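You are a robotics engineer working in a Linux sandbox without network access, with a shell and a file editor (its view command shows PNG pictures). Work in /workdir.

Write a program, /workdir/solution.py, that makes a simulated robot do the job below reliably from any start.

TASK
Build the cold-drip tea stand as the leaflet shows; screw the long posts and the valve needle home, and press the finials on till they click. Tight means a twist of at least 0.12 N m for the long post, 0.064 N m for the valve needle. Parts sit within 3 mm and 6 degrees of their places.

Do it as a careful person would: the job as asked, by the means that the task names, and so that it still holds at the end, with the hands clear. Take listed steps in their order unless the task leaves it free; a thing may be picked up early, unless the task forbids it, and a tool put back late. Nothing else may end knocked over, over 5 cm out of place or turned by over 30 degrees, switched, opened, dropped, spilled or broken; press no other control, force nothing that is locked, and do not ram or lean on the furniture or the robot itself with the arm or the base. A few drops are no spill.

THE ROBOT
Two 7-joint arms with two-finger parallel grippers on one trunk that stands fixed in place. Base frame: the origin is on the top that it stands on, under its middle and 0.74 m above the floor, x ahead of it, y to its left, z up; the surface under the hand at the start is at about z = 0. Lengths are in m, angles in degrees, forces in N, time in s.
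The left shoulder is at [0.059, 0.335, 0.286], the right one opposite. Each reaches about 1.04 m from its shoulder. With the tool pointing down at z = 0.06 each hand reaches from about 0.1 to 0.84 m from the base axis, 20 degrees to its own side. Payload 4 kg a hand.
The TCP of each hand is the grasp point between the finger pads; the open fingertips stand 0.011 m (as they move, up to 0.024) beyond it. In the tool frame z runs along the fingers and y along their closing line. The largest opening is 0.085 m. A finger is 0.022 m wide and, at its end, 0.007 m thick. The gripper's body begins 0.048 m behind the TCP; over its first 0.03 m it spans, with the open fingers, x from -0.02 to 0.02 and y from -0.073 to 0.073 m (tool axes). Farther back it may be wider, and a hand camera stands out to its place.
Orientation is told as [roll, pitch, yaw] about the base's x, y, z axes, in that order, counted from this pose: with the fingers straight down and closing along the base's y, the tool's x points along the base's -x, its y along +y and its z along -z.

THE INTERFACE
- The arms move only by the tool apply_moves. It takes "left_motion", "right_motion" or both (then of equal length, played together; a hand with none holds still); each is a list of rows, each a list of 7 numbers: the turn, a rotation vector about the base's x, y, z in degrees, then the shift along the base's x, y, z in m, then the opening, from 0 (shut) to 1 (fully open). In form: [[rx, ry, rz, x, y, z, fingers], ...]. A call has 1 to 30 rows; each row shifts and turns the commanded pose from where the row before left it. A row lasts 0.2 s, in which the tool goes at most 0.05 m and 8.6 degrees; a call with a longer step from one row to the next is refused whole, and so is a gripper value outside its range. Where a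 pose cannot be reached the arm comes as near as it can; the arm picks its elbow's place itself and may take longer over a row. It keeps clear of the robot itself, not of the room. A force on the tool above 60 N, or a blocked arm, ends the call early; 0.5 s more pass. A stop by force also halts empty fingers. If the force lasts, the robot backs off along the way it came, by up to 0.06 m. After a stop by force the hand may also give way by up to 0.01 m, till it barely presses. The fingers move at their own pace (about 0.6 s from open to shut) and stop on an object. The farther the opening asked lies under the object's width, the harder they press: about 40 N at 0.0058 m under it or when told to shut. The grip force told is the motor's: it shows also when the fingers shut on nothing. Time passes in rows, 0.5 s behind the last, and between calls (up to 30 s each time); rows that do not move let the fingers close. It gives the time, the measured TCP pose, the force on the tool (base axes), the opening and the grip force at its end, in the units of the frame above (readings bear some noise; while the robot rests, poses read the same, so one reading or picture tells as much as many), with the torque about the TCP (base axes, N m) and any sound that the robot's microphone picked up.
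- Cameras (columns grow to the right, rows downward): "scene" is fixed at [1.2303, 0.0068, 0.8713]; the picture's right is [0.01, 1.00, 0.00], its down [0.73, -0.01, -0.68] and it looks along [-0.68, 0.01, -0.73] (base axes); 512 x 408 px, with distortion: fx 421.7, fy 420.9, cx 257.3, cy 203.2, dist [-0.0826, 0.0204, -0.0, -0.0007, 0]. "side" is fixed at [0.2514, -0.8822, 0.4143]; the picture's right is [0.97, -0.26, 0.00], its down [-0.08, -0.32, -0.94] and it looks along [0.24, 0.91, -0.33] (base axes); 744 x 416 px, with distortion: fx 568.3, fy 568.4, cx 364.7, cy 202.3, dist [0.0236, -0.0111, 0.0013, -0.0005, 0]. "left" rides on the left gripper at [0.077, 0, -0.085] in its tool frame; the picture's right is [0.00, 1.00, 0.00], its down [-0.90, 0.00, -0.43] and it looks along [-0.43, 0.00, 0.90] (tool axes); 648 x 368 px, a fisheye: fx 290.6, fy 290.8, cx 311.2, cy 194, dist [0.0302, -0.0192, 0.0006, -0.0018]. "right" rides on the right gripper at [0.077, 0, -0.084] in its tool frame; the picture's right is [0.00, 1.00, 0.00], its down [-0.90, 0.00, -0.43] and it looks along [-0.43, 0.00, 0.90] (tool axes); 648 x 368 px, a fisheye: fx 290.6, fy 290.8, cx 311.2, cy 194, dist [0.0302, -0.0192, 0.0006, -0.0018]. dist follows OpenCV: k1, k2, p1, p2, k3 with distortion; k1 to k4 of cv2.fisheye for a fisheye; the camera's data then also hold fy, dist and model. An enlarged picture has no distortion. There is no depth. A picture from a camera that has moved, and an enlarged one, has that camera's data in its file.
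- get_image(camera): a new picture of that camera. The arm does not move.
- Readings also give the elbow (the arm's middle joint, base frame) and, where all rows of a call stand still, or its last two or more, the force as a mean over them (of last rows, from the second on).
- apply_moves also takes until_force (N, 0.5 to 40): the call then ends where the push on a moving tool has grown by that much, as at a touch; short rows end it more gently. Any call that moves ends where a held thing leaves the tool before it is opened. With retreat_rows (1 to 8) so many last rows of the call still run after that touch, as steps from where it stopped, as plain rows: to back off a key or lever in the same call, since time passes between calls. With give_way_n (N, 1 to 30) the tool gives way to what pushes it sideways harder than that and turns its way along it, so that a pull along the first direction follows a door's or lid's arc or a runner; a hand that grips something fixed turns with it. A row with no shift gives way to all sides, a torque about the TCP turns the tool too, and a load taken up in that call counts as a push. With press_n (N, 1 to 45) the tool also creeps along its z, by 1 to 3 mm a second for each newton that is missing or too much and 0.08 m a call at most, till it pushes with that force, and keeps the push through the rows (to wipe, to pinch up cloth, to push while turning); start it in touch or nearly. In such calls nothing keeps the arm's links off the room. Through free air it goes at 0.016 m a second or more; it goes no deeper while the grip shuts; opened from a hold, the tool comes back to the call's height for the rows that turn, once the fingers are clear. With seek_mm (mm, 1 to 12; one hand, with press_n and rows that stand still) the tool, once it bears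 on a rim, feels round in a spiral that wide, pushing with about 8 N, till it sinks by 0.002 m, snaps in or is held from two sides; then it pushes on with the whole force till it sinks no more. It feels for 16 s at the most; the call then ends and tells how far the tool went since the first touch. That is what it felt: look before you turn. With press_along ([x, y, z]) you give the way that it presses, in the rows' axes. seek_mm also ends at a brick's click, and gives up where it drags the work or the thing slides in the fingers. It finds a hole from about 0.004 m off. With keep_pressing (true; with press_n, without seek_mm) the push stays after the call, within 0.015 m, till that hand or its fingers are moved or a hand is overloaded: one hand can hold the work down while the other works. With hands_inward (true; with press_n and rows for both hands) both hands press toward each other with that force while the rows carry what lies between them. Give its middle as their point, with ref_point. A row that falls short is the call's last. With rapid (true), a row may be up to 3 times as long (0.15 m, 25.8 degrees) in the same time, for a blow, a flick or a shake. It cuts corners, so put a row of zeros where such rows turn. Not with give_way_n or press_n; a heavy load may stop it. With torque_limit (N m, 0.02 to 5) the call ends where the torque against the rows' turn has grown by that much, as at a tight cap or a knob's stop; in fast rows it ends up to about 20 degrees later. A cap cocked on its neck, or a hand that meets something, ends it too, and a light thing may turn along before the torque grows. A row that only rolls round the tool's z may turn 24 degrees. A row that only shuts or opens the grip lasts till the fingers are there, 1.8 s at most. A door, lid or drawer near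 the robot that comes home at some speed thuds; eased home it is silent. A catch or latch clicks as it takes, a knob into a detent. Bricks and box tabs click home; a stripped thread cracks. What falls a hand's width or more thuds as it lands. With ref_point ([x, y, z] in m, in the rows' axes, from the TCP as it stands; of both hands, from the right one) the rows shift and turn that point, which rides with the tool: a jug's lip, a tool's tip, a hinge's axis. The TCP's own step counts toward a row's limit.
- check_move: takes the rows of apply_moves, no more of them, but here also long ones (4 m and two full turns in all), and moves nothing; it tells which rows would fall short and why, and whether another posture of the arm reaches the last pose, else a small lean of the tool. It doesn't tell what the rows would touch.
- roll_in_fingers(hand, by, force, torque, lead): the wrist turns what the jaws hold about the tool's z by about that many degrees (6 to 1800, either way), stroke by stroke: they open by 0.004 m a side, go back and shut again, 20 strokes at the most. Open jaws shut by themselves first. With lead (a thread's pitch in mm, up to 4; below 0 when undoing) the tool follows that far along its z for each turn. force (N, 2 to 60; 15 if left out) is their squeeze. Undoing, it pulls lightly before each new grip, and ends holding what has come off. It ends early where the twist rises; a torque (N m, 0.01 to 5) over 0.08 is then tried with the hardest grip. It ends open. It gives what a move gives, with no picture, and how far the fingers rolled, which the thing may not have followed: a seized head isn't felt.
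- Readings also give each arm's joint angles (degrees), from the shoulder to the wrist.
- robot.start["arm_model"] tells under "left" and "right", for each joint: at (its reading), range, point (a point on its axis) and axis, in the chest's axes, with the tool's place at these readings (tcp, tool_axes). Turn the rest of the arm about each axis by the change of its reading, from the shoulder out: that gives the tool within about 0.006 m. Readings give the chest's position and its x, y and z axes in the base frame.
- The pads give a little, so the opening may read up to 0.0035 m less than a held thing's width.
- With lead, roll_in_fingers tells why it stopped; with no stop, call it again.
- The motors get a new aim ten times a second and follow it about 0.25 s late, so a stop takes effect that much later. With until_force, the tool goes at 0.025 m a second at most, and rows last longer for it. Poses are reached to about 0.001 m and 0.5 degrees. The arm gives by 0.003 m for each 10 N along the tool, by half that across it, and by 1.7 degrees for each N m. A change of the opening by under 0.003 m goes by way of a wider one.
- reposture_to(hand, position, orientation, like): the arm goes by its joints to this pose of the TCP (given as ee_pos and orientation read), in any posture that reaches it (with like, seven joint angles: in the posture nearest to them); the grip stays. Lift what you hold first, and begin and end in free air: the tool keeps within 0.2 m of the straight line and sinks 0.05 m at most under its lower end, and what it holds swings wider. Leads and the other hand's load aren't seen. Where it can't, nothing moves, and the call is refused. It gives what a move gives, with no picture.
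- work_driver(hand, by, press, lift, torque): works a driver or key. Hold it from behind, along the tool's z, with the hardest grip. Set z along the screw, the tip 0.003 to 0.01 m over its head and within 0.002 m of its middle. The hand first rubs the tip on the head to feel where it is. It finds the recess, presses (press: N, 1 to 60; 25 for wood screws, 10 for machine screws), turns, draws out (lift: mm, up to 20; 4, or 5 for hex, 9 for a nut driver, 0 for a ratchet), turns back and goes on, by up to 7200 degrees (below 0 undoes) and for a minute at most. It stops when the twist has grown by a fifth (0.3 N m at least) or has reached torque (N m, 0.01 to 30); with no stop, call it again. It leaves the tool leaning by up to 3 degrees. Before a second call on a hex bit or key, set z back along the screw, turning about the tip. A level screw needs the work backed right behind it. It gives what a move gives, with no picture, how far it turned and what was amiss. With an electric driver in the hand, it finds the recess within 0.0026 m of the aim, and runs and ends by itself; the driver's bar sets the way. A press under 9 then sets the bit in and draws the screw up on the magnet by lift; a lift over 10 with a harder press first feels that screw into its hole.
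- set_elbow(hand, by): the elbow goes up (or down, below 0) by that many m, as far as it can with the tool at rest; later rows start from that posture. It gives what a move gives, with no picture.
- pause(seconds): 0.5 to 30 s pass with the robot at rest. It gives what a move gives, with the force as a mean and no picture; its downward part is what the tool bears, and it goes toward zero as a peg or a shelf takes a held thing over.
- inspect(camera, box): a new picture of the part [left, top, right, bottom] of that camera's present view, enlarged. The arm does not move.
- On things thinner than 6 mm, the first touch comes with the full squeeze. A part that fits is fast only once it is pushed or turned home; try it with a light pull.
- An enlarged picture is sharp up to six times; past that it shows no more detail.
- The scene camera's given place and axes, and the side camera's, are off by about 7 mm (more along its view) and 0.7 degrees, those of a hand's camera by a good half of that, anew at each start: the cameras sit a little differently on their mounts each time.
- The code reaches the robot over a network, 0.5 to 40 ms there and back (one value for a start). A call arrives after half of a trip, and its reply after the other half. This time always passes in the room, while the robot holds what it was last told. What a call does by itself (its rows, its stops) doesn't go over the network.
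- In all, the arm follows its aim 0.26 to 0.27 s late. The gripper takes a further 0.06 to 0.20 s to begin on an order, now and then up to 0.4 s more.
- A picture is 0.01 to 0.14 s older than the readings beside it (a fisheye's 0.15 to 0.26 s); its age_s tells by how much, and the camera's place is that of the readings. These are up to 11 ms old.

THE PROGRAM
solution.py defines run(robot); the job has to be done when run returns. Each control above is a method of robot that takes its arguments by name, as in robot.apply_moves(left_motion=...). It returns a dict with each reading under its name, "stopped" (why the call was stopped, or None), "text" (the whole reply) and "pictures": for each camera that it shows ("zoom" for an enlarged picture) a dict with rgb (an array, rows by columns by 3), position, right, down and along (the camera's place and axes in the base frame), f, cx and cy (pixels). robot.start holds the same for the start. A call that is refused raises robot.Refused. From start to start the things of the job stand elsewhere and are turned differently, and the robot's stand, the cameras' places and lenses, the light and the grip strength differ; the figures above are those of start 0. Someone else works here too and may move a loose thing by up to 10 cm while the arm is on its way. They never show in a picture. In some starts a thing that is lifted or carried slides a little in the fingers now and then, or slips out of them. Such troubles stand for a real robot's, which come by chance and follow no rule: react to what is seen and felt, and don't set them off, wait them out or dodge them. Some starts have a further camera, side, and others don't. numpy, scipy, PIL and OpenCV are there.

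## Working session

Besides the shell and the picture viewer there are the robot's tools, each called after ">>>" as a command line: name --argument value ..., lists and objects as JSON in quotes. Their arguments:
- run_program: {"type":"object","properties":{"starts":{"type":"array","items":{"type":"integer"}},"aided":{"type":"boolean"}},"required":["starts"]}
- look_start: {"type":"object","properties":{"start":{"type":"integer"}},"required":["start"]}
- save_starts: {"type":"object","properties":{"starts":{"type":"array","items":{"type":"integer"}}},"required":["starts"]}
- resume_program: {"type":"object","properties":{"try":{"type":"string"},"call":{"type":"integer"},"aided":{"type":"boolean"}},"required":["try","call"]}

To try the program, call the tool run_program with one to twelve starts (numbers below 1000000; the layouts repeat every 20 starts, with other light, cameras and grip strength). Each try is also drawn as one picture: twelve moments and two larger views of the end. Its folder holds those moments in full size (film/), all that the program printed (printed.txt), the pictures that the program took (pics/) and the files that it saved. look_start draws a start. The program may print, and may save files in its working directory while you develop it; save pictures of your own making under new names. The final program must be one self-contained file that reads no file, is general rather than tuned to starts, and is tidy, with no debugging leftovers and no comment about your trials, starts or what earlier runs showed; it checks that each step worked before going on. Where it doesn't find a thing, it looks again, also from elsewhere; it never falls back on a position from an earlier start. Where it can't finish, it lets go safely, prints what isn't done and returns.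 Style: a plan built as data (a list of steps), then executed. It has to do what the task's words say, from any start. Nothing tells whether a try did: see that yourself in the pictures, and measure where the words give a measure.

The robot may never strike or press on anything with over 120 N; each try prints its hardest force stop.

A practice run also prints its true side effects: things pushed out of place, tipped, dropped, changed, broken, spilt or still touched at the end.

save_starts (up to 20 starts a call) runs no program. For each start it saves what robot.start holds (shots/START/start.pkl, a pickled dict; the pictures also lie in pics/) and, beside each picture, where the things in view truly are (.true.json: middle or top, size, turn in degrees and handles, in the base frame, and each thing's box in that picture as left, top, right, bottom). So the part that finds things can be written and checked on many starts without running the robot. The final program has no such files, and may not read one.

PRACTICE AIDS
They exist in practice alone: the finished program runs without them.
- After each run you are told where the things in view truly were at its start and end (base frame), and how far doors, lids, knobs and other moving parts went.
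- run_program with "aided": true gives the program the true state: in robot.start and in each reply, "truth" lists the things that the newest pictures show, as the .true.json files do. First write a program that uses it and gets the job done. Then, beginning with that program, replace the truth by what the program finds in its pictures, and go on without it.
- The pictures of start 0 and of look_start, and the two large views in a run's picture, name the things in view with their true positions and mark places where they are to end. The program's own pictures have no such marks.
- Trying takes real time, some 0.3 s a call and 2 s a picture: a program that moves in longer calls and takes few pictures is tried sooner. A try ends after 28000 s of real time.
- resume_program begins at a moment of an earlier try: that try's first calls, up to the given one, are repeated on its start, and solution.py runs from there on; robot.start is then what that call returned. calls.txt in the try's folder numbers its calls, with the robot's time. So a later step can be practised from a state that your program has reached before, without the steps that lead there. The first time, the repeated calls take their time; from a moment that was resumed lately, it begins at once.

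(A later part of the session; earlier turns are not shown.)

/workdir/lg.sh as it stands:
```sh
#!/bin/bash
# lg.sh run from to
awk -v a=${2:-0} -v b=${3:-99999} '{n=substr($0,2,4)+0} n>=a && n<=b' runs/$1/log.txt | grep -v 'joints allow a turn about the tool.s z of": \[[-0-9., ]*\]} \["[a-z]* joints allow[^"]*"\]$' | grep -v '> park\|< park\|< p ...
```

```bash
cd /workdir && W=200 ./lg.sh 018_start123 0 260 | grep -v "^.\{13\} *apply\|look\| fit " | head -90; W=200 ./lg.sh 018_start123 366 405
```

```text
[ 0 0.0] > carry_out plinth@0,0
[ 0 0.0] > get_bearings list17
[ 1 2.2] apply L n8 d[ 0. 0. 68.6] -> [428.9 164. 370.3] [0. 0. 0.] w85.1 g0 F[ 0.1 -0.3 0.1] Tz0.02 
[ 2 4.3] apply R n8 d[ 0. 0. 64.5] -> [ 493.8 -227.9 369.6] [0. 0. 0.] w85.3 g0 F[0. 0.4 0.1] Tz0.00 
[ 4 10.1] apply R n26 d[ -22.1 -226.7 22. ] -> [ 471. -455.4 393. ] [ -0.1 0.1 162.9] w85.3 g0 F[0.3 0.5 0.2] Tz0.01 
[ 6 15.8] apply L n26 d[-268.9 16. -10.3] -> [159.4 179.8 358.8] [ 0. 0. -179.9] w85.1 g0 F[-0.4 1.4 -0.6] Tz-0.03 
[ 9 18.0] apply L n8 d[260.6 0.2 1.2] -> [420.1 180.9 359.7] [ -0.1 -0.1 180. ] w85.1 g0 F[-0.1 0.7 -0.2] Tz-0.02 
[ 12 19.8] apply L n6 d[170.5 20.1 -22. ] -> [591.9 200.2 338.1] [ 3.3 14.4 -179.8] w85.1 g0 F[ 0. 0.2 -0.5] Tz0.01 
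[ 15 22.3] apply L n9 d[-120.4 253.9 53.6] -> [470.6 454.9 392.6] [ 0.2 0.4 -163.2] w85.1 g0 F[-0.5 -0.3 0.7] Tz0.00 
[ 17 25.6] apply R n12 d[-247.4 344.7 -38.3] -> [ 224.2 -111.9 352.5] [ 11.6 -10.2 179.2] w85.3 g0 F[0. 0.3 0.1] Tz0.01 
[ 20 27.6] apply R n7 d[195.8 -68.1 7.5] -> [ 419.6 -178.9 361.2] [ -0.2 0. 179.6] w85.3 g0 F[ 0.5 -0.7 -0.2] Tz-0.02 
[ 23 29.4] apply R n6 d[171. -22. -23.5] -> [ 590.7 -200.6 338.5] [ -3.7 14.6 179.8] w85.3 g0 F[-0.3 -1. 0.2] Tz0.00 
[ 26 37.2] apply R n9 d[-119. -254. 53.1] -> [ 470.4 -456.3 390. ] [ 0.1 0.1 163. ] w85.3 g0 F[-0.2 0.3 -0.5] Tz0.07 
[ 27 39.2] repos R n1 d[0 0 0] -> [ 471.6 -455. 391.5] [ 0. 0. 163.] w85.3 g0 F[-0.5 0.3 0.3] Tz0.02 
[ 29 42.3] apply L n13 d[ -78.7 -385.5 -77.6] -> [391.2 69.1 314.5] [ 0.1 -0.1 107.4] w85.1 g0 F[-0.4 -0.4 1.6] Tz0.00 
[ 32 45.5] apply L n13 d[ -25.9 -49.6 -109.5] -> [365.8 20.1 205.7] [ 0. 0. -163.1] w85.1 g0 F[-0.5 0.5 0.2] Tz0.01 
[ 35 48.1] apply L n10 d[ 32.2 -28.5 19.3] -> [397.6 -8.6 224.7] [ 0.1 -0.1 -98. ] w85.1 g0 F[ 0.4 -0.8 -0.8] Tz0.01 
[ 36 48.1] < calibrate . [view30,view33,view36] (406.1,28.7,0.0 h35.8) = (404.4,27.7,0.0 h35.9)
[ 36 48.1] mount [ 2.14 -3.53 1.96] [-0.16 0.04 -0.02]
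[ 36 48.1] truth stand plinth [-1.4 -0.7 10.5] yaw 36.0 tilt 0 z [0.01, 0.037]
[ 36 48.1] < calibrate_on left plinth(403.6,31.2,0.0 h35.8)s1.00 [[0.400,-90],[0.290,0],[0.310,90]] = True
[ 38 51.7] apply L n14 d[ 73.9 462.7 167. ] -> [472.9 453.6 392.4] [ -0.2 0.1 -163.1] w85.1 g0 F[ 1.2 -0.4 0.5] Tz-0.01 
[ 39 53.4] repos L n1 d[0 0 0] -> [471.8 453.9 391.3] [ -0.1 0. -163.1] w85.1 g0 F[-0.2 -0.2 0.2] Tz0.04 
[ 41 56.9] apply R n15 d[-72.8 522.3 -76.5] -> [399.4 67.2 314.4] [ 0.2 0.1 98.1] w85.3 g0 F[-0.5 -0.5 0.5] Tz0.01 
[ 44 59.5] apply R n10 d[ -33.3 -27.8 -109.4] -> [366. 38.8 204.7] [ -0.3 -0.3 163.1] w85.3 g0 F[0.3 0. 1.1] Tz-0.01 
[ 47 62.7] apply R n13 d[ 26.7 -49.3 20.3] -> [391.2 -9.9 224.6] [ 0.2 0.5 -107.4] w85.3 g0 F[ 0.3 0.1 -0.4] Tz-0.01 
[ 48 62.7] < calibrate . [view42,view45,view48] (406.9,30.2,0.0 h35.9) = (403.8,27.1,0.0 h35.4)
[ 48 62.7] mount [ 0.52 -1.58 3.58] [0.23 0.32 0.13]
[ 48 62.7] truth stand plinth [-0.8 -0.1 10.5] yaw 36.0 tilt 0 z [0.01, 0.037]
[ 48 62.7] < calibrate_on right plinth(404.4,27.7,0.0 h35.9)s1.00 [[0.400,-90],[0.290,0],[0.310,90]] = True
[ 48 62.7] > take_stock list6
[ 48 62.7] > study dripper(819.0,283.7,50.0 z=(-0.000,-0.000,-1.000) h-0.1)s0.40
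[ 50 90.6] apply R n14 d[351.4 203. -64.7] -> [744.2 193.4 159.3] [ 17.6 24.1 -103.4] w85.3 g0 F[-1.2 -0.2 0. ] Tz-0.02 
[ 53 93.6] apply R n12 d[ 41.3 13. -46.4] -> [784.6 207.1 114.1] [ 44.1 -9.4 -41.2] w85.3 g0 F[-0.8 -0.1 -0.4] Tz-0.02 
[ 56 94.9] apply R n4 d[4.4 9.2 7.8] -> [788.8 216.8 121.8] [ 39.8 -22.8 -25.6] w85.3 g0 F[ 0.6 -0.1 0.4] Tz0.02 
[ 57 94.9] < study = None cpu1.2
[ 57 94.9] found dripper(819.0,283.7,50.0 z=(-0.000,-0.000,-1.000) h-0.1)s0.00 tilt180
[ 57 94.9] truth green dripper [-4. -2.7 4. ] yaw -152.0 tilt 15 z [-0.003, 0.062]
[ 57 94.9] > study strainer(585.9,349.9,3.3 z=(-0.154,0.144,0.977) h0.8)s0.33
[ 59 102.6] apply R n30 d[-295.3 -625.1 256. ] -> [ 494.3 -410.1 378.8] [ -2.3 2.2 175.4] w85.3 g0 F[-0.7 0.1 0. ] Tz0.00 
[ 60 103.7] apply R n3 d[-21.9 -46.3 13.8] -> [ 473.3 -455.6 392.9] [ 0. -0.2 163.2] w85.3 g0 F[-0.8 0.3 -0.3] Tz-0.02 
[ 61 105.5] repos R n1 d[0 0 0] -> [ 471.9 -454.6 391.7] [ -0.2 0.1 163.1] w85.3 g0 F[-0.4 0. -0.3] Tz0.01 
[ 63 108.1] apply L n10 d[ 72.4 -112.4 -251.1] -> [543.8 341.4 139.4] [ -0.1 -0.1 -163.1] w85.1 g0 F[ 1.2 0.3 -0.7] Tz0.01 
[ 66 110.6] apply L n10 d[ 36.5 -28.3 0.8] -> [581. 313.3 142.2] [ 0.1 -0.1 -92.9] w85.1 g0 F[ 0.4 -0.6 0.6] Tz-0.02 
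[ 69 112.6] apply L n7 d[28.2 10. -2. ] -> [608.8 322.9 140.4] [ 0.1 0.1 -48.2] w85.1 g0 F[-0.8 -0.8 0.2] Tz0.02 
[ 70 112.6] < study = None cpu1.3
[ 70 112.6] found strainer(577.7,359.8,-0.0 h0.1)s0.48 tilt0
[ 70 112.6] truth leaf strainer [-0.7 -1.8 0.7] yaw 9.0 tilt 0 z [0.0, 0.045]
[ 70 112.6] > study short post(159.8,-77.3,0.0 h0.2)s0.32
[ 72 120.3] apply L n30 d[-257.1 -261.8 20.7] -> [350.4 62.7 160.3] [ 0.1 -0.1 92.6] w85.1 g0 F[0.2 0.6 1. ] Tz0.02 
[ 73 125.0] apply L n21 d[-165.3 -168.3 -2.6] -> [ 185.9 -103.5 156.9] [ -0.1 0.1 -48.4] w85.1 g0 F[-0.3 -0.8 0. ] Tz0.02 
[ 76 128.5] apply L n14 d[11. 41. 1.6] -> [196.5 -62.8 159.8] [ 0.1 -0.2 21.7] w85.1 g0 F[ 0.3 0.6 -0.7] Tz-0.02 
[ 79 131.0] apply L n10 d[-37.9 25.5 -1.3] -> [158.9 -38.3 157.9] [ 0. 0. 92.] w85.1 g0 F[ 0.6 -0.5 -0.2] Tz-0.03 
[ 80 131.0] < study = None
[ 80 131.0] found short post(159.8,-77.3,0.0 h0.2)s0.00 tilt0
[ 80 131.0] truth short post [-1.8 1.3 0.5] yaw 111.0 tilt 0 z [0.0, 0.087]
[ 80 131.0] > study finial(273.5,-169.3,10.0 h0.0)s0.31
[ 82 133.5] apply L n7 d[113.2 -91. 37. ] -> [ 271.8 -127.4 195. ] [ 0.1 -0.1 92. ] w85.1 g0 F[0.2 1.2 0.4] Tz0.03 
[ 85 136.1] apply L n10 d[-36.3 -29.5 -60.1] -> [ 235.2 -158. 135.1] [ -0.2 0.1 162.2] w85.1 g0 F[ 0.8 0.3 -0.6] Tz0.04 
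[ 88 139.5] apply L n14 d[ 13.7 -42.8 -0.2] -> [ 248.2 -201.6 134.2] [ 0.1 0.1 -128.2] w85.1 g0 F[-0.4 -0.2 1. ] Tz0.00 
[ 89 139.5] < study = None cpu2.4
[ 89 139.5] found finial(273.4,-170.4,10.0 h-0.0)s0.66 tilt0
[ 89 139.5] truth brass finial [-1.4 0.4 0.2] yaw 81.0 tilt 0 z [0.01, 0.03]
[ 89 139.5] > study finial(513.4,-15.1,10.0 h0.0)s0.28
[ 91 144.9] apply L n13 d[240.5 155.1 0.6] -> [490.8 -46.8 135.5] [ 0. 0.1 -128.2] w85.1 g0 F[ 0.6 -0.3 0.1] Tz-0.01 
[ 94 146.8] apply L n7 d[27.3 -8. -0.7] -> [518.3 -54.2 134.7] [ 0.1 0.1 -83.1] w85.1 g0 F[ 0.1 0.5 -0.3] Tz-0.01 
[ 97 153.4] apply L n30 d[30.2 41.7 0.1] -> [547.6 -12.1 134.4] [-0.3 0. 42.6] w85.1 g0 F[-1.1 -0.8 -0.3] Tz0.04 
[ 98 154.9] apply L n5 d[4. 5.6 0. ] -> [551.3 -5.7 134.7] [-0.1 -0.2 11.6] w85.1 g0 F[-0.6 0. -0.6] Tz0.01 
[ 99 154.9] < study = None cpu2.5
[ 99 154.9] found finial(512.1,-8.3,10.0 h-0.0)s0.56 tilt0
[ 99 154.9] truth brass finial [-1.1 -2.7 0.1] yaw 59.0 tilt 0 z [0.01, 0.03]
[ 99 154.9] > study lid(771.3,352.7,-0.0 h0.1)s0.33
[ 108 165.9] < study = None
[ 108 165.9] found lid(771.3,352.7,-0.0 h0.1)s0.00 tilt0
[ 108 165.9] truth tank lid [-2.3 1.3 -0.2] yaw 24.0 tilt 0 z [0.0, 0.017]
[ 128 189.7] > study dripper(819.5,283.1,50.0 z=(-0.000,-0.000,-1.000) h-0.5)s0.39
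[ 138 208.4] < study = None cpu1.7
[ 138 208.4] found dripper(819.5,283.1,50.0 z=(-0.000,-0.000,-1.000) h-0.5)s0.00 tilt180
[ 138 208.4] truth green dripper [-4.5 -2.1 4. ] yaw -152.0 tilt 15 z [-0.003, 0.062]
[ 138 208.4] > study lid(769.7,351.8,0.0 h0.3)s0.28
[ 147 217.4] < study = None
[ 147 217.4] found lid(770.9,353.2,-0.0 h-0.1)s0.43 tilt0
[ 147 217.4] truth tank lid [-1.9 0.8 -0.2] yaw 24.0 tilt 0 z [0.0, 0.017]
[ 159 231.4] repos R n1 d[0 0 0] -> [ 471.3 -454.8 391.9] [ 0. 0.1 163.2] w85.3 g0 F[-0.1 0.4 0.7] Tz0.00 
[ 168 238.9] > study beaker(484.1,-79.5,10.0 h-0.4)s0.35
[ 177 277.4] < study = None cpu1.3
[ 177 277.4] found beaker(484.1,-79.5,10.0 h-0.4)s0.00 tilt0
[ 177 277.4] truth white beaker [-4.1 -0.5 -0. ] yaw -165.0 tilt 0 z [0.01, 0.074]
[ 177 277.4] > study dripper(819.2,283.9,50.0 z=(-0.000,0.000,-1.000) h0.0)s0.43
[ 187 293.3] < study = None cpu1.2
[ 366 652.2] look right [343. -18. 150.] r110 dist200 f506
[ 366 652.2] fit <genexpr> q0.54 d [ 1.2 2.7 -0.7] rot [ 0.8 -0.6 0. ]
[ 366 652.2] fit <genexpr> q0.41 d [ 0.5 2.6 -0.3] rot [ 1. -0.4 0. ]
[ 366 652.2] fit <genexpr> q0.18 d [ 1. -2.2 -0.3] rot [-1.1 -0.9 -0. ]
[ 366 652.2] fit <genexpr> q0.27 d [-1.5 -1.2 -0.6] rot [-0.9 2.1 -0.1]
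[ 366 652.2] fit <genexpr> q0.19 d [-0.5 -0.4 0.8] rot [-0.9 0.9 0. ]
[ 366 652.2] fit <genexpr> q0.20 d [ 0. -2.8 0.1] rot [-1.6 0.1 -0. ]
[ 366 652.2] < check_fit = None cpu1.4
[ 366 652.2] truth long post [1.1 3.1 0. ] yaw 60.0 tilt 0 z [0.026, 0.146]
[ 366 652.2] < carry_out = True cpu3.0
[ 366 652.2] > carry_out coaster@0,16
[ 366 652.2] > fetch job(st0 m0 t0)
[ 366 652.2] < choose_grasp [coaster(744.4,153.3,10.0 h-0.4)s0.48] list7 list24 0.020 = [left,coaster(744.4,153.3,10.0 h-0.4)s0.48,Grasp(t10 o76 held(-3.7,0.0,26.9 z=(0.174,0.000,-0.985) h180.0))] cpu
[ 366 652.2] > pick left coaster(744.4,153.3,10.0 h-0.4)s0.48 Grasp(t10 o76 held(-3.7,0.0,26.9 z=(0.174,0.000,-0.985) h180.0))
[ 368 659.1] apply R n18 d[ 112.3 -398.6 126.1] -> [ 472.3 -454. 391.5] [ -0.1 -0.1 163.3] w33.4 g0 F[-0.3 0.4 -0.6] Tz-0.01 
[ 369 662.8] repos R n1 d[0 0 0] -> [ 471.7 -454.6 391.9] [ 0.2 -0.1 163.3] w33.4 g0 F[ 0.8 -0.9 0.3] Tz0.00 
[ 371 666.6] apply L n16 d[ 272.3 -300.8 -288.4] -> [743.6 152. 100.9] [ -0.2 10. -164.1] w76.3 g0 F[ 0.3 -0.6 0.7] Tz-0.03 
[ 372 666.6] look left [744. 153. 16.] r50 dist190 f1218
[ 372 666.6] fit confirm q0.66 d [-0.1 0.4 -0. ] rot [-0. 0. -0.]
[ 372 666.6] < confirm left coaster(744.4,153.3,10.0 h-0.4)s0.48 = True
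[ 372 666.6] truth cork coaster [-3.4 -1.7 0. ] yaw 135.0 tilt 0 z [0.01, 0.022]
[ 373 667.8] apply L n14 d[ 1.8 0.4 -63.8] {'until_force': 4.0} -> [744.1 152.5 100.9] [ 0.1 10.2 -164.1] w76.3 g0 F[-0.2 0.3 1.4] Tz0.02 STOP  3 (left hand)
[ 374 668.7] apply L n2 d[0. 0. 1.6] -> [744.3 151.3 101.5] [ 0. 10.2 -164.1] w76.3 g0 F[-0.1 0.6 -0.3] Tz-0.01 
[ 374 668.7] SAY coaster: the fingers met something
[ 374 668.7] > fetch job(st0 m0 t0)
[ 374 668.7] > study coaster(746.4,152.7,10.0 h-0.4)s0.48
[ 376 669.9] apply L n3 d[-36.4 -9.6 29.5] -> [707.6 142.1 131.8] [ 0.1 -0.2 -164.1] w76.3 g0 F[-0.2 -0.7 0.1] Tz0.01 
[ 377 669.9] look left [746. 153. 16.] r70 dist202 f840
[ 379 672.9] apply L n12 d[ 6.9 -21.6 -2.8] -> [713.6 120.8 127.3] [ 14.5 -2.7 -94.3] w76.3 g0 F[ 0.5 -0.1 0. ] Tz-0.02 
[ 380 672.9] look left [746. 153. 16.] r70 dist200 f834
[ 382 674.2] apply L n4 d[14.3 1.3 5.1] -> [728.1 122.5 132.2] [ 13.1 -7.7 -75. ] w76.3 g0 F[-0.4 -0.7 -0.4] Tz0.02 
[ 383 674.2] look left [746. 153. 16.] r70 dist201 f837
[ 383 674.2] < study = None
[ 383 674.2] found coaster(744.5,153.3,10.0 h0.0)s0.51 tilt0
[ 383 674.2] truth cork coaster [-1.5 -2.3 0. ] yaw 135.0 tilt 0 z [0.01, 0.022]
[ 383 674.2] < choose_grasp [coaster(744.5,153.3,10.0 h0.0)s0.51] list7 list24 0.020 = [left,coaster(744.5,153.3,10.0 h0.0)s0.51,Grasp(t-10 o76 held(3.2,0.0,26.9 z=(-0.174,0.000,-0.985) h180.0))] cpu1
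[ 383 674.2] > pick left coaster(744.5,153.3,10.0 h0.0)s0.51 Grasp(t-10 o76 held(3.2,0.0,26.9 z=(-0.174,0.000,-0.985) h180.0))
[ 385 682.7] apply L n30 d[ 13.8 27.2 -27.4] -> [743.3 149.2 105.5] [-4.8 -8.9 58.7] w76.3 g0 F[-0.8 -1.2 -0.1] Tz0.02 
[ 386 684.0] apply L n4 d[ 1.4 2.7 -2.7] -> [744.3 151.7 103.1] [-0.2 -9.9 35.5] w76.3 g0 F[-0.2 -0.1 -0.2] Tz0.00 
[ 387 684.0] look left [745. 153. 16.] r50 dist179 f1144
[ 387 684.0] fit confirm q0.58 d [-0. -0.4 -0. ] rot [ 0. -0. -0.]
[ 387 684.0] < confirm left coaster(744.5,153.3,10.0 h0.0)s0.51 = True
[ 387 684.0] truth cork coaster [ 1.5 -2. 0. ] yaw 135.0 tilt 0 z [0.01, 0.022]
[ 388 687.0] apply L n15 d[ -4.1 0.4 -66. ] {'until_force': 4.0} -> [741.2 152.9 63. ] [ 0. -10.2 35.6] w76.3 g0 F[-0.1 0.4 2. ] Tz-0.02 STOP  12 (left hand)
[ 389 688.5] apply L n5 d[ 0. 0. 39.1] -> [740.7 151.1 101.8] [ 0.1 -10.2 35.6] w76.3 g0 F[ 0.3 0.2 -0.2] Tz-0.01 
[ 389 688.5] SAY coaster: the fingers met something
[ 389 688.5] > fetch job(st0 m0 t0)
[ 389 688.5] > study coaster(741.5,153.0,10.0 h0.0)s0.51
[ 391 689.7] apply L n3 d[ 3.7 33.1 31.8] -> [744.2 184.7 133.6] [-11.7 -9.3 36.7] w76.3 g0 F[-0.4 0.2 0.4] Tz0.02 
[ 392 689.7] look left [741. 153. 16.] r70 dist201 f839
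[ 394 692.2] apply L n10 d[-41.6 14.3 -11.8] -> [702.3 198.9 121.9] [-12.9 7.4 104.7] w76.3 g0 F[ 0.1 -0.3 0. ] Tz0.01 
[ 395 692.2] look left [741. 153. 16.] r70 dist200 f838
[ 397 695.2] apply L n12 d[ -0.7 -42.8 9.1] -> [701.9 156.1 131.1] [ 0.1 0.1 175.5] w76.3 g0 F[-0.1 0.7 -0.2] Tz0.01 
[ 398 695.2] look left [741. 153. 16.] r70 dist201 f841
[ 398 695.2] < study = None
[ 398 695.2] found coaster(743.4,152.0,10.0 h-0.1)s0.43 tilt0
[ 398 695.2] truth cork coaster [-0.4 -1. 0. ] yaw 135.0 tilt 0 z [0.01, 0.022]
[ 398 695.2] < choose_grasp [coaster(743.4,152.0,10.0 h-0.1)s0.43] list7 list24 0.020 = [left,coaster(743.4,152.0,10.0 h-0.1)s0.43,Grasp(t-10 o76 held(3.2,0.0,26.9 z=(-0.174,0.000,-0.985) h180.0))] cp
[ 398 695.2] > pick left coaster(743.4,152.0,10.0 h-0.1)s0.43 Grasp(t-10 o76 held(3.2,0.0,26.9 z=(-0.174,0.000,-0.985) h180.0))
[ 400 701.6] apply L n19 d[ 40.4 -5.1 -29. ] -> [741.8 151.3 101.9] [ -0.1 -10.1 42.8] w76.3 g0 F[0. 0.3 0.6] Tz0.00 
[ 401 701.6] look left [743. 152. 16.] r50 dist178 f1139
[ 401 701.6] fit confirm q0.62 d [-0. -0.1 -0. ] rot [ 0. -0. -0.]
[ 401 701.6] < confirm left coaster(743.4,152.0,10.0 h-0.1)s0.43 = True
[ 401 701.6] truth cork coaster [ 0.6 -1.9 0. ] yaw 135.0 tilt 0 z [0.01, 0.022]
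[ 402 705.3] apply L n14 d[ -0.6 0.5 -64.8] {'until_force': 4.0} -> [741.7 152.3 41.5] [ -0.2 -10. 42.9] w76.3 g0 F[-0.2 1.1 1.1] Tz0.04 STOP  14 (left hand)
[ 403 707.5] apply L n8 d[ 0. 0. 60.6] -> [741.8 151.4 102.3] [ -0.1 -10.1 42.8] w76.3 g0 F[-0.4 0.4 -0.1] Tz0.02 
[ 403 707.5] SAY coaster: the fingers met something
[ 403 707.5] > fetch job(st0 m0 t0)
[ 403 707.5] > study coaster(742.4,152.9,10.0 h-0.1)s0.43
[ 405 708.8] apply L n3 d[ 0.5 36.5 30.3] -> [741.2 188.5 132.3] [-12.4 -7.6 43.6] w76.3 g0 F[-0.4 0.4 0.2] Tz0.03 
```

View /workdir/runs/018_start123/film.png

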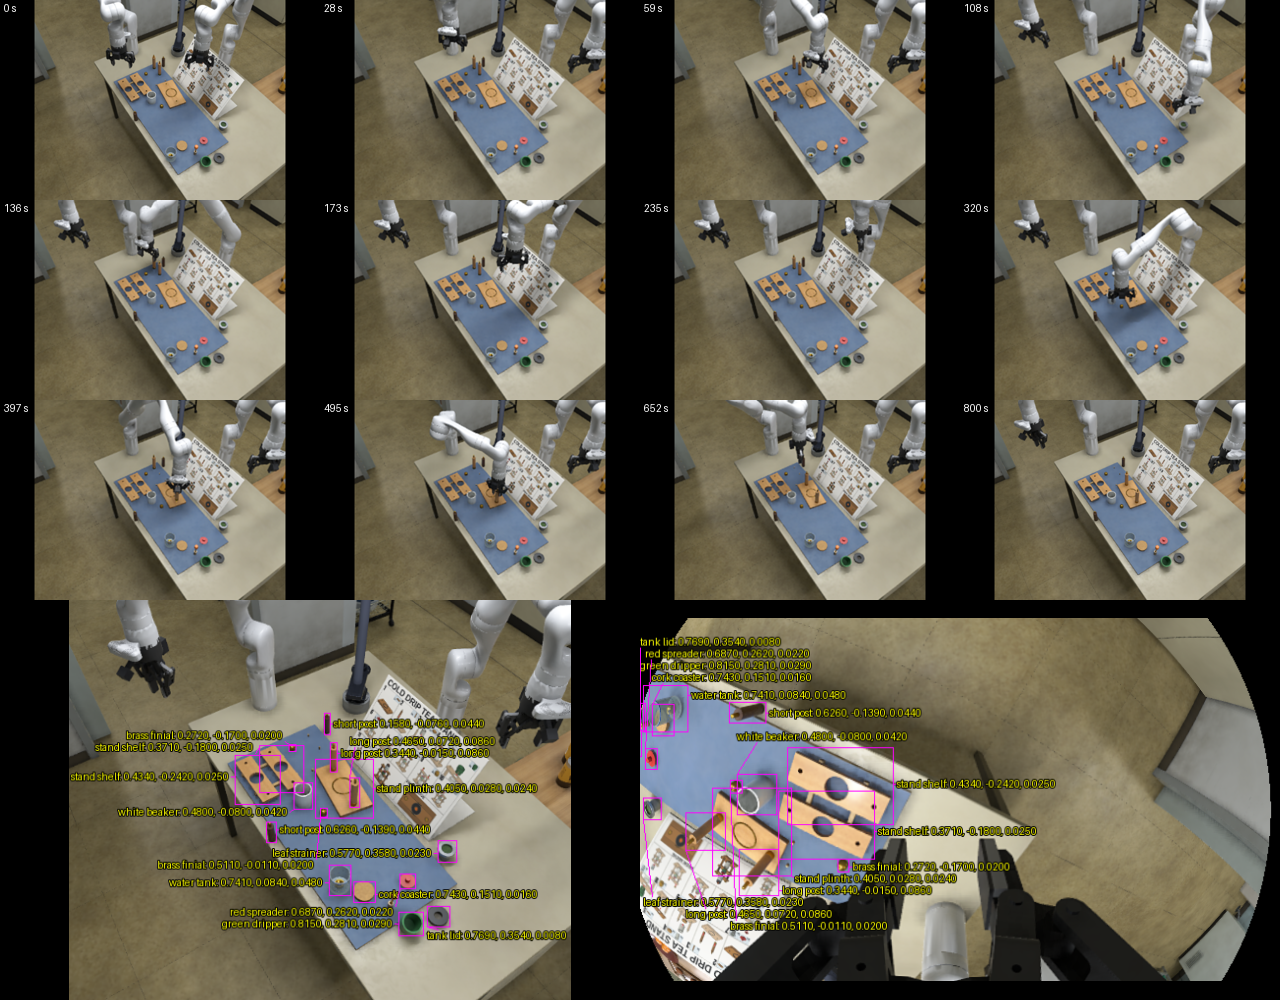

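```bash
cd /workdir && W=200 ./lg.sh 018_start123 168 256 | grep -v "apply \|look\| fit \|repos" | head -70; grep -n "" dev/t4.py | head -60
```

```text
[ 168 238.9] > study beaker(484.1,-79.5,10.0 h-0.4)s0.35
[ 177 277.4] < study = None cpu1.3
[ 177 277.4] found beaker(484.1,-79.5,10.0 h-0.4)s0.00 tilt0
[ 177 277.4] truth white beaker [-4.1 -0.5 -0. ] yaw -165.0 tilt 0 z [0.01, 0.074]
[ 177 277.4] > study dripper(819.2,283.9,50.0 z=(-0.000,0.000,-1.000) h0.0)s0.43
[ 187 293.3] < study = None cpu1.2
[ 187 293.3] found dripper(819.2,283.9,50.0 z=(-0.000,0.000,-1.000) h0.0)s0.00 tilt180
[ 187 293.3] truth green dripper [-4.2 -2.9 4. ] yaw -152.0 tilt 15 z [-0.003, 0.062]
[ 187 293.3] > study strainer(586.4,350.2,2.8 z=(-0.105,0.114,0.988) h0.4)s0.46
[ 196 302.3] < study = None cpu1.2
[ 196 302.3] found strainer(577.1,357.7,-0.0 h0.0)s0.48 tilt0
[ 196 302.3] truth leaf strainer [-0.1 0.3 0.7] yaw 9.0 tilt 0 z [0.0, 0.045]
[ 196 302.3] > study finial(514.7,-11.8,10.0 h0.1)s0.35
[ 206 317.0] < study = None cpu2.7
[ 206 317.0] found finial(509.6,-11.3,10.0 h0.0)s0.46 tilt0
[ 206 317.0] truth brass finial [1.4 0.3 0.1] yaw 59.0 tilt 0 z [0.01, 0.03]
[ 206 317.0] > study tank(825.2,105.5,0.0 h0.2)s0.36
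[ 215 328.0] < study = None cpu1.1
[ 215 328.0] found tank(825.2,105.5,0.0 h0.2)s0.00 tilt0
[ 215 328.0] > study needle(772.0,226.0,10.0 z=(-0.014,-0.008,1.000) h-0.1)s0.35
[ 224 336.4] < study = None cpu1.3
[ 224 336.4] found needle(772.7,228.1,10.1 z=(0.001,-0.024,1.000) h0.1)s0.43 tilt1
[ 224 336.4] > study lid(770.3,352.0,0.0 h0.3)s0.35
[ 234 348.8] < study = None
[ 234 348.8] found lid(770.3,352.0,0.0 h0.3)s0.00 tilt0
[ 234 348.8] truth tank lid [-1.3 2. -0.3] yaw 24.0 tilt 0 z [0.0, 0.017]
[ 234 348.8] < take_stock = None cpu87.1
[ 234 348.8] plinth(404.5,26.8,0.0 h35.8)s0.46 tilt0
[ 234 348.8] long post(249.7,-81.9,10.0 h-0.4)s0.50 tilt0
[ 234 348.8] long post(202.9,-131.1,10.0 h-0.4)s0.49 tilt0
[ 234 348.8] coaster(744.4,153.3,10.0 h-0.4)s0.48 tilt0
[ 234 348.8] beaker(484.1,-79.5,10.0 h-0.4)s0.00 tilt0
[ 234 348.8] shelf(370.6,-181.0,10.0 h44.9)s0.71 tilt0
[ 234 348.8] dripper(819.2,283.9,50.0 z=(-0.000,0.000,-1.000) h0.0)s0.00 tilt180
[ 234 348.8] strainer(577.1,357.7,-0.0 h0.0)s0.48 tilt0
[ 234 348.8] spreader(689.7,262.3,10.0 h0.0)s0.66 tilt0
[ 234 348.8] short post(629.4,-139.4,0.0 h0.2)s0.47 tilt0
[ 234 348.8] short post(159.4,-77.6,0.0 h-0.3)s0.41 tilt0
[ 234 348.8] shelf(435.1,-241.6,10.0 h45.0)s0.73 tilt0
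[ 234 348.8] finial(271.8,-170.6,10.0 h-0.0)s0.44 tilt0
[ 234 348.8] finial(509.6,-11.3,10.0 h0.0)s0.46 tilt0
[ 234 348.8] tank(825.2,105.5,0.0 h0.2)s0.00 tilt0
[ 234 348.8] needle(772.7,228.1,10.1 z=(0.001,-0.024,1.000) h0.1)s0.43 tilt1
[ 234 348.8] lid(770.3,352.0,0.0 h0.3)s0.00 tilt0
[ 234 348.8] < get_bearings = None cpu97.8
[ 234 348.8] > lay_plinth 
[ 244 362.8] < calibrate . [view238,view241,view244] (404.5,29.3,0.0 h35.8) = (404.4,28.0,0.0 h35.9)
[ 244 362.8] mount [ 2.77 -2.36 2.6 ] [ 0.07 -0.04 -0.12]
[ 244 362.8] truth stand plinth [-1.4 -1. 10.5] yaw 36.0 tilt 0 z [0.01, 0.037]
[ 244 362.8] < calibrate_on left plinth(404.5,26.8,0.0 h35.8)s0.46 [[0.170,90],[0.170,0],[0.170,-90]] = True
[ 255 376.5] < calibrate . [view249,view252,view255] (404.4,28.0,0.0 h35.9) = (403.5,27.3,0.0 h35.7)
[ 255 376.5] mount [ 1.95 -1.98 3.91] [ 0.19 0.13 -0.02]
[ 255 376.5] truth stand plinth [-0.5 -0.3 10.5] yaw 36.0 tilt 0 z [0.01, 0.037]
[ 255 376.5] < calibrate_on right plinth(404.4,28.0,0.0 h35.9)s0.46 [[0.170,90],[0.170,0],[0.170,-90]] = True
[ 255 376.5] < lay_plinth = plinth(403.5,27.3,0.0 h35.7)s0.46
[ 255 376.5] < carry_out = True cpu98.6
[ 255 376.5] > carry_out long post@75,16
[ 255 376.5] > fetch job(st0 m0 t0)
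[ 255 376.5] < choose_grasp [long post(249.7,-81.9,10.0 h-0.4)s0.50,long post(202.9,-131.1,10.0 h-0.4)s0.49] [0] list24 0.029 = [right,long post(249.7,-81.9,10.0 h-0.4)s0.50,Grasp(t0 o40 held(0.0,0.0,
[ 255 376.5] > pick right long post(249.7,-81.9,10.0 h-0.4)s0.50 Grasp(t0 o40 held(0.0,0.0,91.2 z=(0.000,0.000,-1.000) h180.0))
1:exec(open('/workdir/dev/lib.py').read())
2:import time,resource
3:ORDER=['plinth','shelf','shelf','dripper','spreader','needle','coaster','long post','long post','beaker','lid','short post','short post','strainer','tank','finial','finial']
4:def check(i,V,tag=''):
5:    t0=time.time()
6:    mat=Table(V); L=find_leaflet(V)
7:    S=Search(V,mat,*WORK_AREA,0.004,[]); S.claim(L); tr=truth(i); line=f'{i}:'; items=[]; sc=[]
8:    parts=[Thing(n) for n in ORDER]; S.assign(parts,.19)
9:    for p in parts:
10:        n,P,s=p.name,p.pose,p.score
11:        if not s: line+=f' [{n} NONE]'; continue
12:        items.append((SHAPES[n],P)); c=apply(P,SHAPES[n].middle); tilt=angle(P[:3,2],UP); sc.append(int(s*100))
13:        if n=='needle':
14:            if tilt>6: line+=f' [needle {np.round(c,3)} T{tilt:.0f}]'
15:            continue
16:        t=min((t for t in tr if t['kind']==n),key=lambda t:np.linalg.norm(c-t['centre'])); e=np.linalg.norm(c-t['centre'])*1000
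17:        if e>4 or abs(tilt-t['tilt'])>6: line+=f" [{n} e{e:.0f} T{tilt:.0f}/{t['tilt']} s{s:.2f}]"
18:    print(line,'|',*sc,f'{time.time()-t0:.0f}s {resource.getrusage(0).ru_maxrss//1024}MB',flush=True)
19:    grid([draw(v,items)[:520] for v in V],3,648,f'pics/det{i}.png')
20:for a in sys.argv[1:]:
21:    if a.isdigit(): check(int(a),calibrated(int(a))[1][:6])
22:    else:
23:        D=list(run_views(a).values()); last={d['hand']:d for d in D[:12]+[d for d in D[12:18]]}
24:        V=[load_view(a,dict(d,mount=last[d['hand']]['mount'],mat=last[d['hand']]['mat'])) for d in D[:6]]
25:        check(int(a.split('start')[1])%20,V)
```

```bash
cd /workdir && cat src/m3_vision.py
```

```text
# ---------------------------------------------------------------- pictures

# Mean and spread of log(red / green), log(blue / green) and log brightness, all relative to the mat.
COLOURS = {
    "mat": ((0.0, 0.0, -0.1), (0.02, 0.035, 0.3)),
    "table": ((0.19, -0.32, 0.2), (0.02, 0.03, 0.25)),
    "floor": ((0.24, -0.55, -0.4), (0.03, 0.06, 0.25)),
    "white": ((0.13, -0.18, 0.15), (0.025, 0.04, 0.3)),
    "paper": ((0.17, -0.225, 0.33), (0.015, 0.02, 0.2)),
    "black": ((0.13, -0.15, -1.0), (0.03, 0.04, 0.45)),
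    "steel": ((0.08, -0.14, -0.55), (0.06, 0.1, 0.25)),
    "glass": ((0.05, -0.14, -0.05), (0.03, 0.05, 0.2)),
    "wood": ((0.36, -0.52, 0.15), (0.04, 0.07, 0.25)),
    "glossy wood": ((0.26, -0.31, 0.42), (0.04, 0.08, 0.15)),
    "shaded wood": ((0.35, -0.37, -0.4), (0.07, 0.13, 0.2)),
    "dark wood": ((0.3, -0.22, -0.9), (0.08, 0.1, 0.3)),
    "brass": ((0.36, -1.05, -0.45), (0.07, 0.22, 0.45)),
    "green": ((-0.33, -0.53, -0.7), (0.12, 0.1, 0.45)),
    "leaves": ((-0.06, -0.5, -0.5), (0.07, 0.1, 0.3)),
    "red": ((1.05, -0.24, -0.3), (0.28, 0.07, 0.4)),
    "orange": ((0.75, -0.95, 0.0), (0.15, 0.22, 0.3)),
}


def log_colour(rgb):
    log = np.log(rgb + 8.0)
    return np.stack([log[..., 0] - log[..., 1], log[..., 2] - log[..., 1], log.mean(-1)], -1)


def mat_colour(views):
    """The colour of the mat, which is the large blue area in the views."""
    seen = np.concatenate([log_colour(v.image[::4, ::4])[v.clear[::2, ::2] > 0] for v in views])
    seen = seen[seen[:, 2] > np.median(seen[:, 2]) - 0.5]
    blueness = seen[:, 1] - seen[:, 0]
    return np.median(seen[blueness > np.percentile(blueness, 96) - 0.08], 0)


@dataclass
class Camera:
    """What is learnt about a hand's camera: how it sits on its mount, and how it sees the mat."""
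    mount: np.ndarray = field(default_factory=lambda: np.eye(4))
    mat_colour: np.ndarray = None
    sightings: list = field(default_factory=list)  # views of the plinth, with its pose in them


def camera_pose(picture):
    axes = np.stack([picture[k] for k in ("right", "down", "along")], 1)
    return pose(Rotation.from_matrix(axes).as_matrix(), picture["position"])


class View:
    """An enlarged picture from a hand's camera, taken with the tool at this pose and opening.

    Maps of what its pixels show have half its size.
    """

    def __init__(self, picture, camera, tool, width):
        self.camera, self.tool, self.width = camera, tool, width
        self.focal, self.centre = picture["f"], np.array([picture["cx"], picture["cy"]])
        self.given = camera_pose(picture)
        self.image = cv2.GaussianBlur(np.ascontiguousarray(picture["rgb"], np.uint8), (0, 0), 0.8)
        self.mask_hand()

    @property
    def pose(self):
        return self.given @ self.camera.mount

    @property
    def eye(self):
        return self.pose[:3, 3]

    def mask_hand(self):
        """Marks the pixels that show the room, rather than the picture's border or the hand."""
        self.clear = np.zeros(self.image[::2, ::2].shape[:2], np.uint8)
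        self.clear[2:-2, 2:-2] = 1
        for block in hand_blocks(self.width)[:7]:
            self.paint(self.clear, apply(self.tool, block), 0, int(self.focal / 100) + 1)

    def paint(self, mask, points, value, border):
        """Fills the outline of the points in a map."""
        hull = cv2.convexHull(np.round(np.clip(self.project(points) / 2, -3000, 3000)).astype(np.int32))
        cv2.fillConvexPoly(mask, hull, value)
        cv2.polylines(mask, [hull], True, value, border)

    def project(self, points, camera=None):
        """Where points of the base frame lie in the picture."""
        p = apply(inverse(self.pose if camera is None else camera), points)
        return p[..., :2] / np.maximum(p[..., 2:], 0.01) * self.focal + self.centre

    def read(self, values, uv):
        """A map's values at the picture's pixels uv."""
        at = np.clip(uv / 2 + 0.5, 0, np.array(values.shape[::-1]) - 1).astype(int)
        return values[at[..., 1], at[..., 0]]

    def lay_flat(self, values, grid, z):
        """A map's values at the points of a grid at the height z."""
        corner, step = grid[0, 0], grid[1, 1] - grid[0, 0]
        plane = np.array([[0, step[0], corner[0]], [step[1], 0, corner[1]], [0, 0, z], [0, 0, 1]])
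        lens = np.array([[self.focal, 0, self.centre[0]], [0, self.focal, self.centre[1]], [0, 0, 2]])
        return cv2.warpPerspective(values, lens @ inverse(self.pose)[:3] @ plane, grid.shape[1::-1],
                                   flags=cv2.INTER_NEAREST | cv2.WARP_INVERSE_MAP)

    @cached_property
    def colours(self):
        """For each of the COLOURS, a map of how likely each pixel shows it (0 to 255)."""
        seen = log_colour(cv2.pyrDown(np.float32(self.image))) - np.float32(self.camera.mat_colour)
        odds = {name: np.exp(-0.5 * np.sum(((seen - np.float32(mean)) / np.float32(spread)) ** 2, -1))
                / np.sqrt(np.prod(spread), dtype=np.float32) for name, (mean, spread) in COLOURS.items()}
        total = sum(odds.values()) + 0.2
        return {name: cv2.GaussianBlur(np.uint8(255 * value / total), (3, 3), 0.5) for name, value in odds.items()}

    def likeness(self, colours):
        return sum(np.float32(self.colours[name]) for name in colours) * self.clear / 255

    def shows(self, uv):
        return self.read(self.clear, uv) > 0

    def shows_points(self, points, uv):
        """The same for points at these pixels; the fingers cannot hide what lies between them."""
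        framed = np.all((uv > 4) & (uv < np.array(self.image.shape[1::-1]) - 4), -1)
        between = np.abs((points - self.tool[:3, 3]) @ self.tool[:3, 1]) < self.width / 2 - MM
        return self.shows(uv) | framed & between

    def sample(self, uv):
        uv = np.float32(uv)
        return np.float32(cv2.remap(self.image, uv[..., 0], uv[..., 1], cv2.INTER_LINEAR, None, cv2.BORDER_REPLICATE))


@dataclass
class Edges:
    """The edge points of a shape that a view shows, and where and how clearly they were found in it."""
    view: View
    point: np.ndarray  # in the shape's frame
    pixel: np.ndarray
    across: np.ndarray
    metres: np.ndarray  # a pixel's size there
    length: np.ndarray  # of the edge that the point stands for, as it is seen
    strength: np.ndarray = None

    def errors(self, place, camera=None):
        uv = self.view.project(apply(place, self.point), camera)
        return np.sum((uv - self.pixel) * self.across, 1) * self.metres

    def distinct_length(self):
        """The lengths, shared out where several edges run together in the picture."""
        size = 5 * MM
        cell = np.round(self.pixel * self.metres.sum() / max(len(self.metres), 1) / size) @ [1, 10000]
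        cell = np.unique(cell, return_inverse=True)[1]
        return self.length * np.minimum(1, 1.1 * size / np.bincount(cell, self.length)[cell])


class Fit(NamedTuple):
    """A pose laid on pictures, the share of the shape's edges that were found, and the length of all of them."""
    place: np.ndarray
    quality: float
    length: float

    @property
    def evidence(self):
        """Edges that are found speak for the pose, and those that are missing against it."""
        return self.length * (self.quality - 0.35)


def edges_in_view(view, shape, place, screens=()):
    """The edges that the shape would show at that place, behind the screens (shape, pose)."""
    index = shape.visible_edges(apply(inverse(place), view.eye))
    points = apply(place, shape.point[index])
    uv = view.project(points)
    along = view.project(points + shape.tangent[index] @ place[:3, :3].T) - uv
    metres = (points - view.eye) @ view.pose[:3, 2] / view.focal
    length = np.linalg.norm(along, axis=1) * metres
    keep = view.shows_points(points, uv) & (length > 0.2 * np.linalg.norm(shape.tangent[index], axis=1))
    for other, other_place in screens:
        back = inverse(other_place)
        keep[keep] = ~other.blocks(apply(back, points[keep]), apply(back, view.eye))
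    across = unit(along[keep])[:, ::-1] * [1, -1]
    return Edges(view, shape.point[index[keep]], uv[keep], across, metres[keep], length[keep], np.zeros(keep.sum()))


def match_edges(view, shape, place, spread, screens=()):
    """Looks across each edge of the shape, about spread metres far, for an edge in the picture that runs alike."""
    edges = edges_in_view(view, shape, place, screens)
    if not len(edges.point):
        return edges
    sigma = max(spread / np.median(edges.metres), 1.0)
    step = max(0.5, sigma / 12)
    offsets = np.arange(-int(2.5 * sigma / step) - 3, int(2.5 * sigma / step) + 4) * step
    line = edges.pixel[:, None] + edges.across[:, None] * offsets[:, None]
    aside = (edges.across[:, ::-1] * [1, -1])[:, None] * 1.5
    left, middle, right = (view.sample(line + k * aside) for k in (-1, 0, 1))
    colours = (left + middle + right) / 3
    slope = np.linalg.norm(colours[:, 2:] - colours[:, :-2], axis=2) / (2 * step)
    slope -= np.linalg.norm(left - right, axis=2)[:, 1:-1] / 3
    slope /= 40 + colours[:, 1:-1].mean(2)
    peak = (slope[:, 1:-1] > slope[:, :-2]) & (slope[:, 1:-1] >= slope[:, 2:])
    merit = peak * np.minimum(slope[:, 1:-1], 0.15) * np.exp(-0.5 * (offsets[2:-2] / sigma) ** 2)
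    best, row = merit.argmax(1) + 1, np.arange(len(line))
    a, b, c = slope[row, best - 1], slope[row, best], slope[row, best + 1]
    offset = offsets[best + 1] + step * np.clip(0.5 * (a - c) / (a - 2 * b + c - 1e-9), -0.5, 0.5)
    edges.pixel = edges.pixel + edges.across * offset[:, None]
    edges.strength = np.clip((b - 0.01) / 0.04, 0, 1) * (merit.max(1) > 0)
    return edges


def best_shift(shape, views, place, axes, reach, screens=(), steps=8):
    """The pose shifted along two axes, by up to reach, to where the pictures have most of the shape's edges."""
    span = np.linspace(-reach, reach, 2 * steps + 1)
    shifts = (span[:, None, None] * axes[0] + span[:, None] * axes[1]).reshape(-1, 3)
    merit = np.zeros(len(shifts))
    for view in views:
        edges = edges_in_view(view, shape, place, screens)
        if len(edges.point):
            points = apply(place, edges.point[::2])[:, None] + shifts
            uv = view.project(points)
            half = max(0.6 * reach / steps / np.median(edges.metres), 1.0) * edges.across[::2, None]
            a, b = view.sample(uv + half), view.sample(uv - half)
            contrast = np.linalg.norm(a - b, axis=2) / (40 + (a + b).mean(2) / 2)
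            merit += np.average(np.minimum(contrast, 0.3) * view.shows_points(points, uv), 0, edges.length[::2])
    return moved(place, shifts[np.argmax(merit * (1 - 0.05 * np.linalg.norm(shifts, axis=1) / reach))])


def robust_step(errors, strength, count, spread, prior=None):
    """One Gauss-Newton step; errors(step) and prior(step) give residuals, the latter in sigmas."""
    probes = np.eye(count) * 1e-5
    now = errors(np.zeros(count))
    slopes = np.stack([errors(p) - now for p in probes], 1) / 1e-5
    weight = strength / (1 + (now / (0.6 * spread)) ** 2) ** 2 / (2 * spread) ** 2
    normal, pull = slopes.T @ (slopes * weight[:, None]), slopes.T @ (weight * now)
    if prior:
        off = prior(np.zeros(count))
        bend = np.stack([prior(p) - off for p in probes], 1) / 1e-5
        normal, pull = normal + bend.T @ bend, pull + bend.T @ off
    return -np.linalg.solve(normal + np.eye(count) * 1e2, pull)


def fit_pose(shape, views, start, sigma, frame=None, spreads=(3, 2, 1.5, 1, 0.6, 0.4), screens=(), slack=0.6 * MM):
    """Lays the shape on the pictures' edges.

    sigma tells how far it may shift (mm) and turn (degrees) from start, along the axes of frame.
    """
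    frame = pose(None, apply(start, shape.middle)) if frame is None else frame
    scale = np.maximum(sigma, 1e-3) * np.repeat([MM, np.pi / 180], 3)
    local, state = inverse(frame) @ start, np.zeros(6)

    def placed(step):
        return frame @ nudged(np.eye(4), state + step) @ local

    for spread in spreads:
        matches = [match_edges(view, shape, placed(0), spread * MM, screens) for view in views]
        strength = np.concatenate([m.strength for m in matches])
        if len(strength) < 8:
            return Fit(start, 0.0, 0.0)

        def errors(step):
            return np.concatenate([m.errors(placed(step)) for m in matches])

        for _ in range(2):
            state = state + robust_step(errors, strength, 6, spread * MM, lambda step: (state + step) / scale)
    limit = np.concatenate([np.maximum(slack, 0.9 * m.metres) for m in matches])
    length, found = np.concatenate([m.distinct_length() for m in matches]), np.abs(errors(0)) < limit
    return Fit(placed(0), np.average(np.minimum(2 * strength, 1) * found, weights=length), length.sum())


def calibrate(camera, views, plinth):
    """Finds the camera's seat on its mount from these and earlier views of the plinth.

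    Returns the plinth's pose, or None if the views do not show it there.
    """
    sightings, before = [*camera.sightings, (views, plinth)], camera.mount
    scale = np.repeat([5 * MM, np.radians(0.5)], 3)
    state = np.r_[before[:3, 3], np.radians(turn_between(np.eye(4), before)), np.zeros(3 * len(sightings))]

    def placed(step):
        """The mount, and the plinth's pose in each sighting."""
        mount, shifts = (state + step)[:6], (state + step)[6:].reshape(-1, 3)
        return nudged(np.eye(4), mount), [nudged(place, [x, y, 0, 0, 0, yaw])
                                          for (_, place), (x, y, yaw) in zip(sightings, shifts)]

    def errors(step):
        mount, places = placed(step)
        return np.concatenate([m.errors(places[k], m.view.given @ mount) for k, m in matches])

    for spread in (6, 5, 4, 3, 2, 1.5, 1, 0.7, 0.5, 0.4, 0.3)[3 * bool(camera.sightings):]:
        camera.mount, places = placed(0)
        matches = [(k, match_edges(view, SHAPES["plinth"], places[k], spread * MM))
                   for k, (seen, _) in enumerate(sightings) for view in seen]
        strength = np.concatenate([m.strength for _, m in matches])
        for _ in range(2):
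            state += robust_step(errors, strength, len(state), spread * MM, lambda step: (state + step)[:6] / scale)
    camera.mount, places = placed(0)
    if fit_pose(SHAPES["plinth"], views, places[-1], np.zeros(6), spreads=(0.4,)).quality < 0.45:
        camera.mount = before
        return None
    camera.sightings.append((views, places[-1]))
    return places[-1]
```

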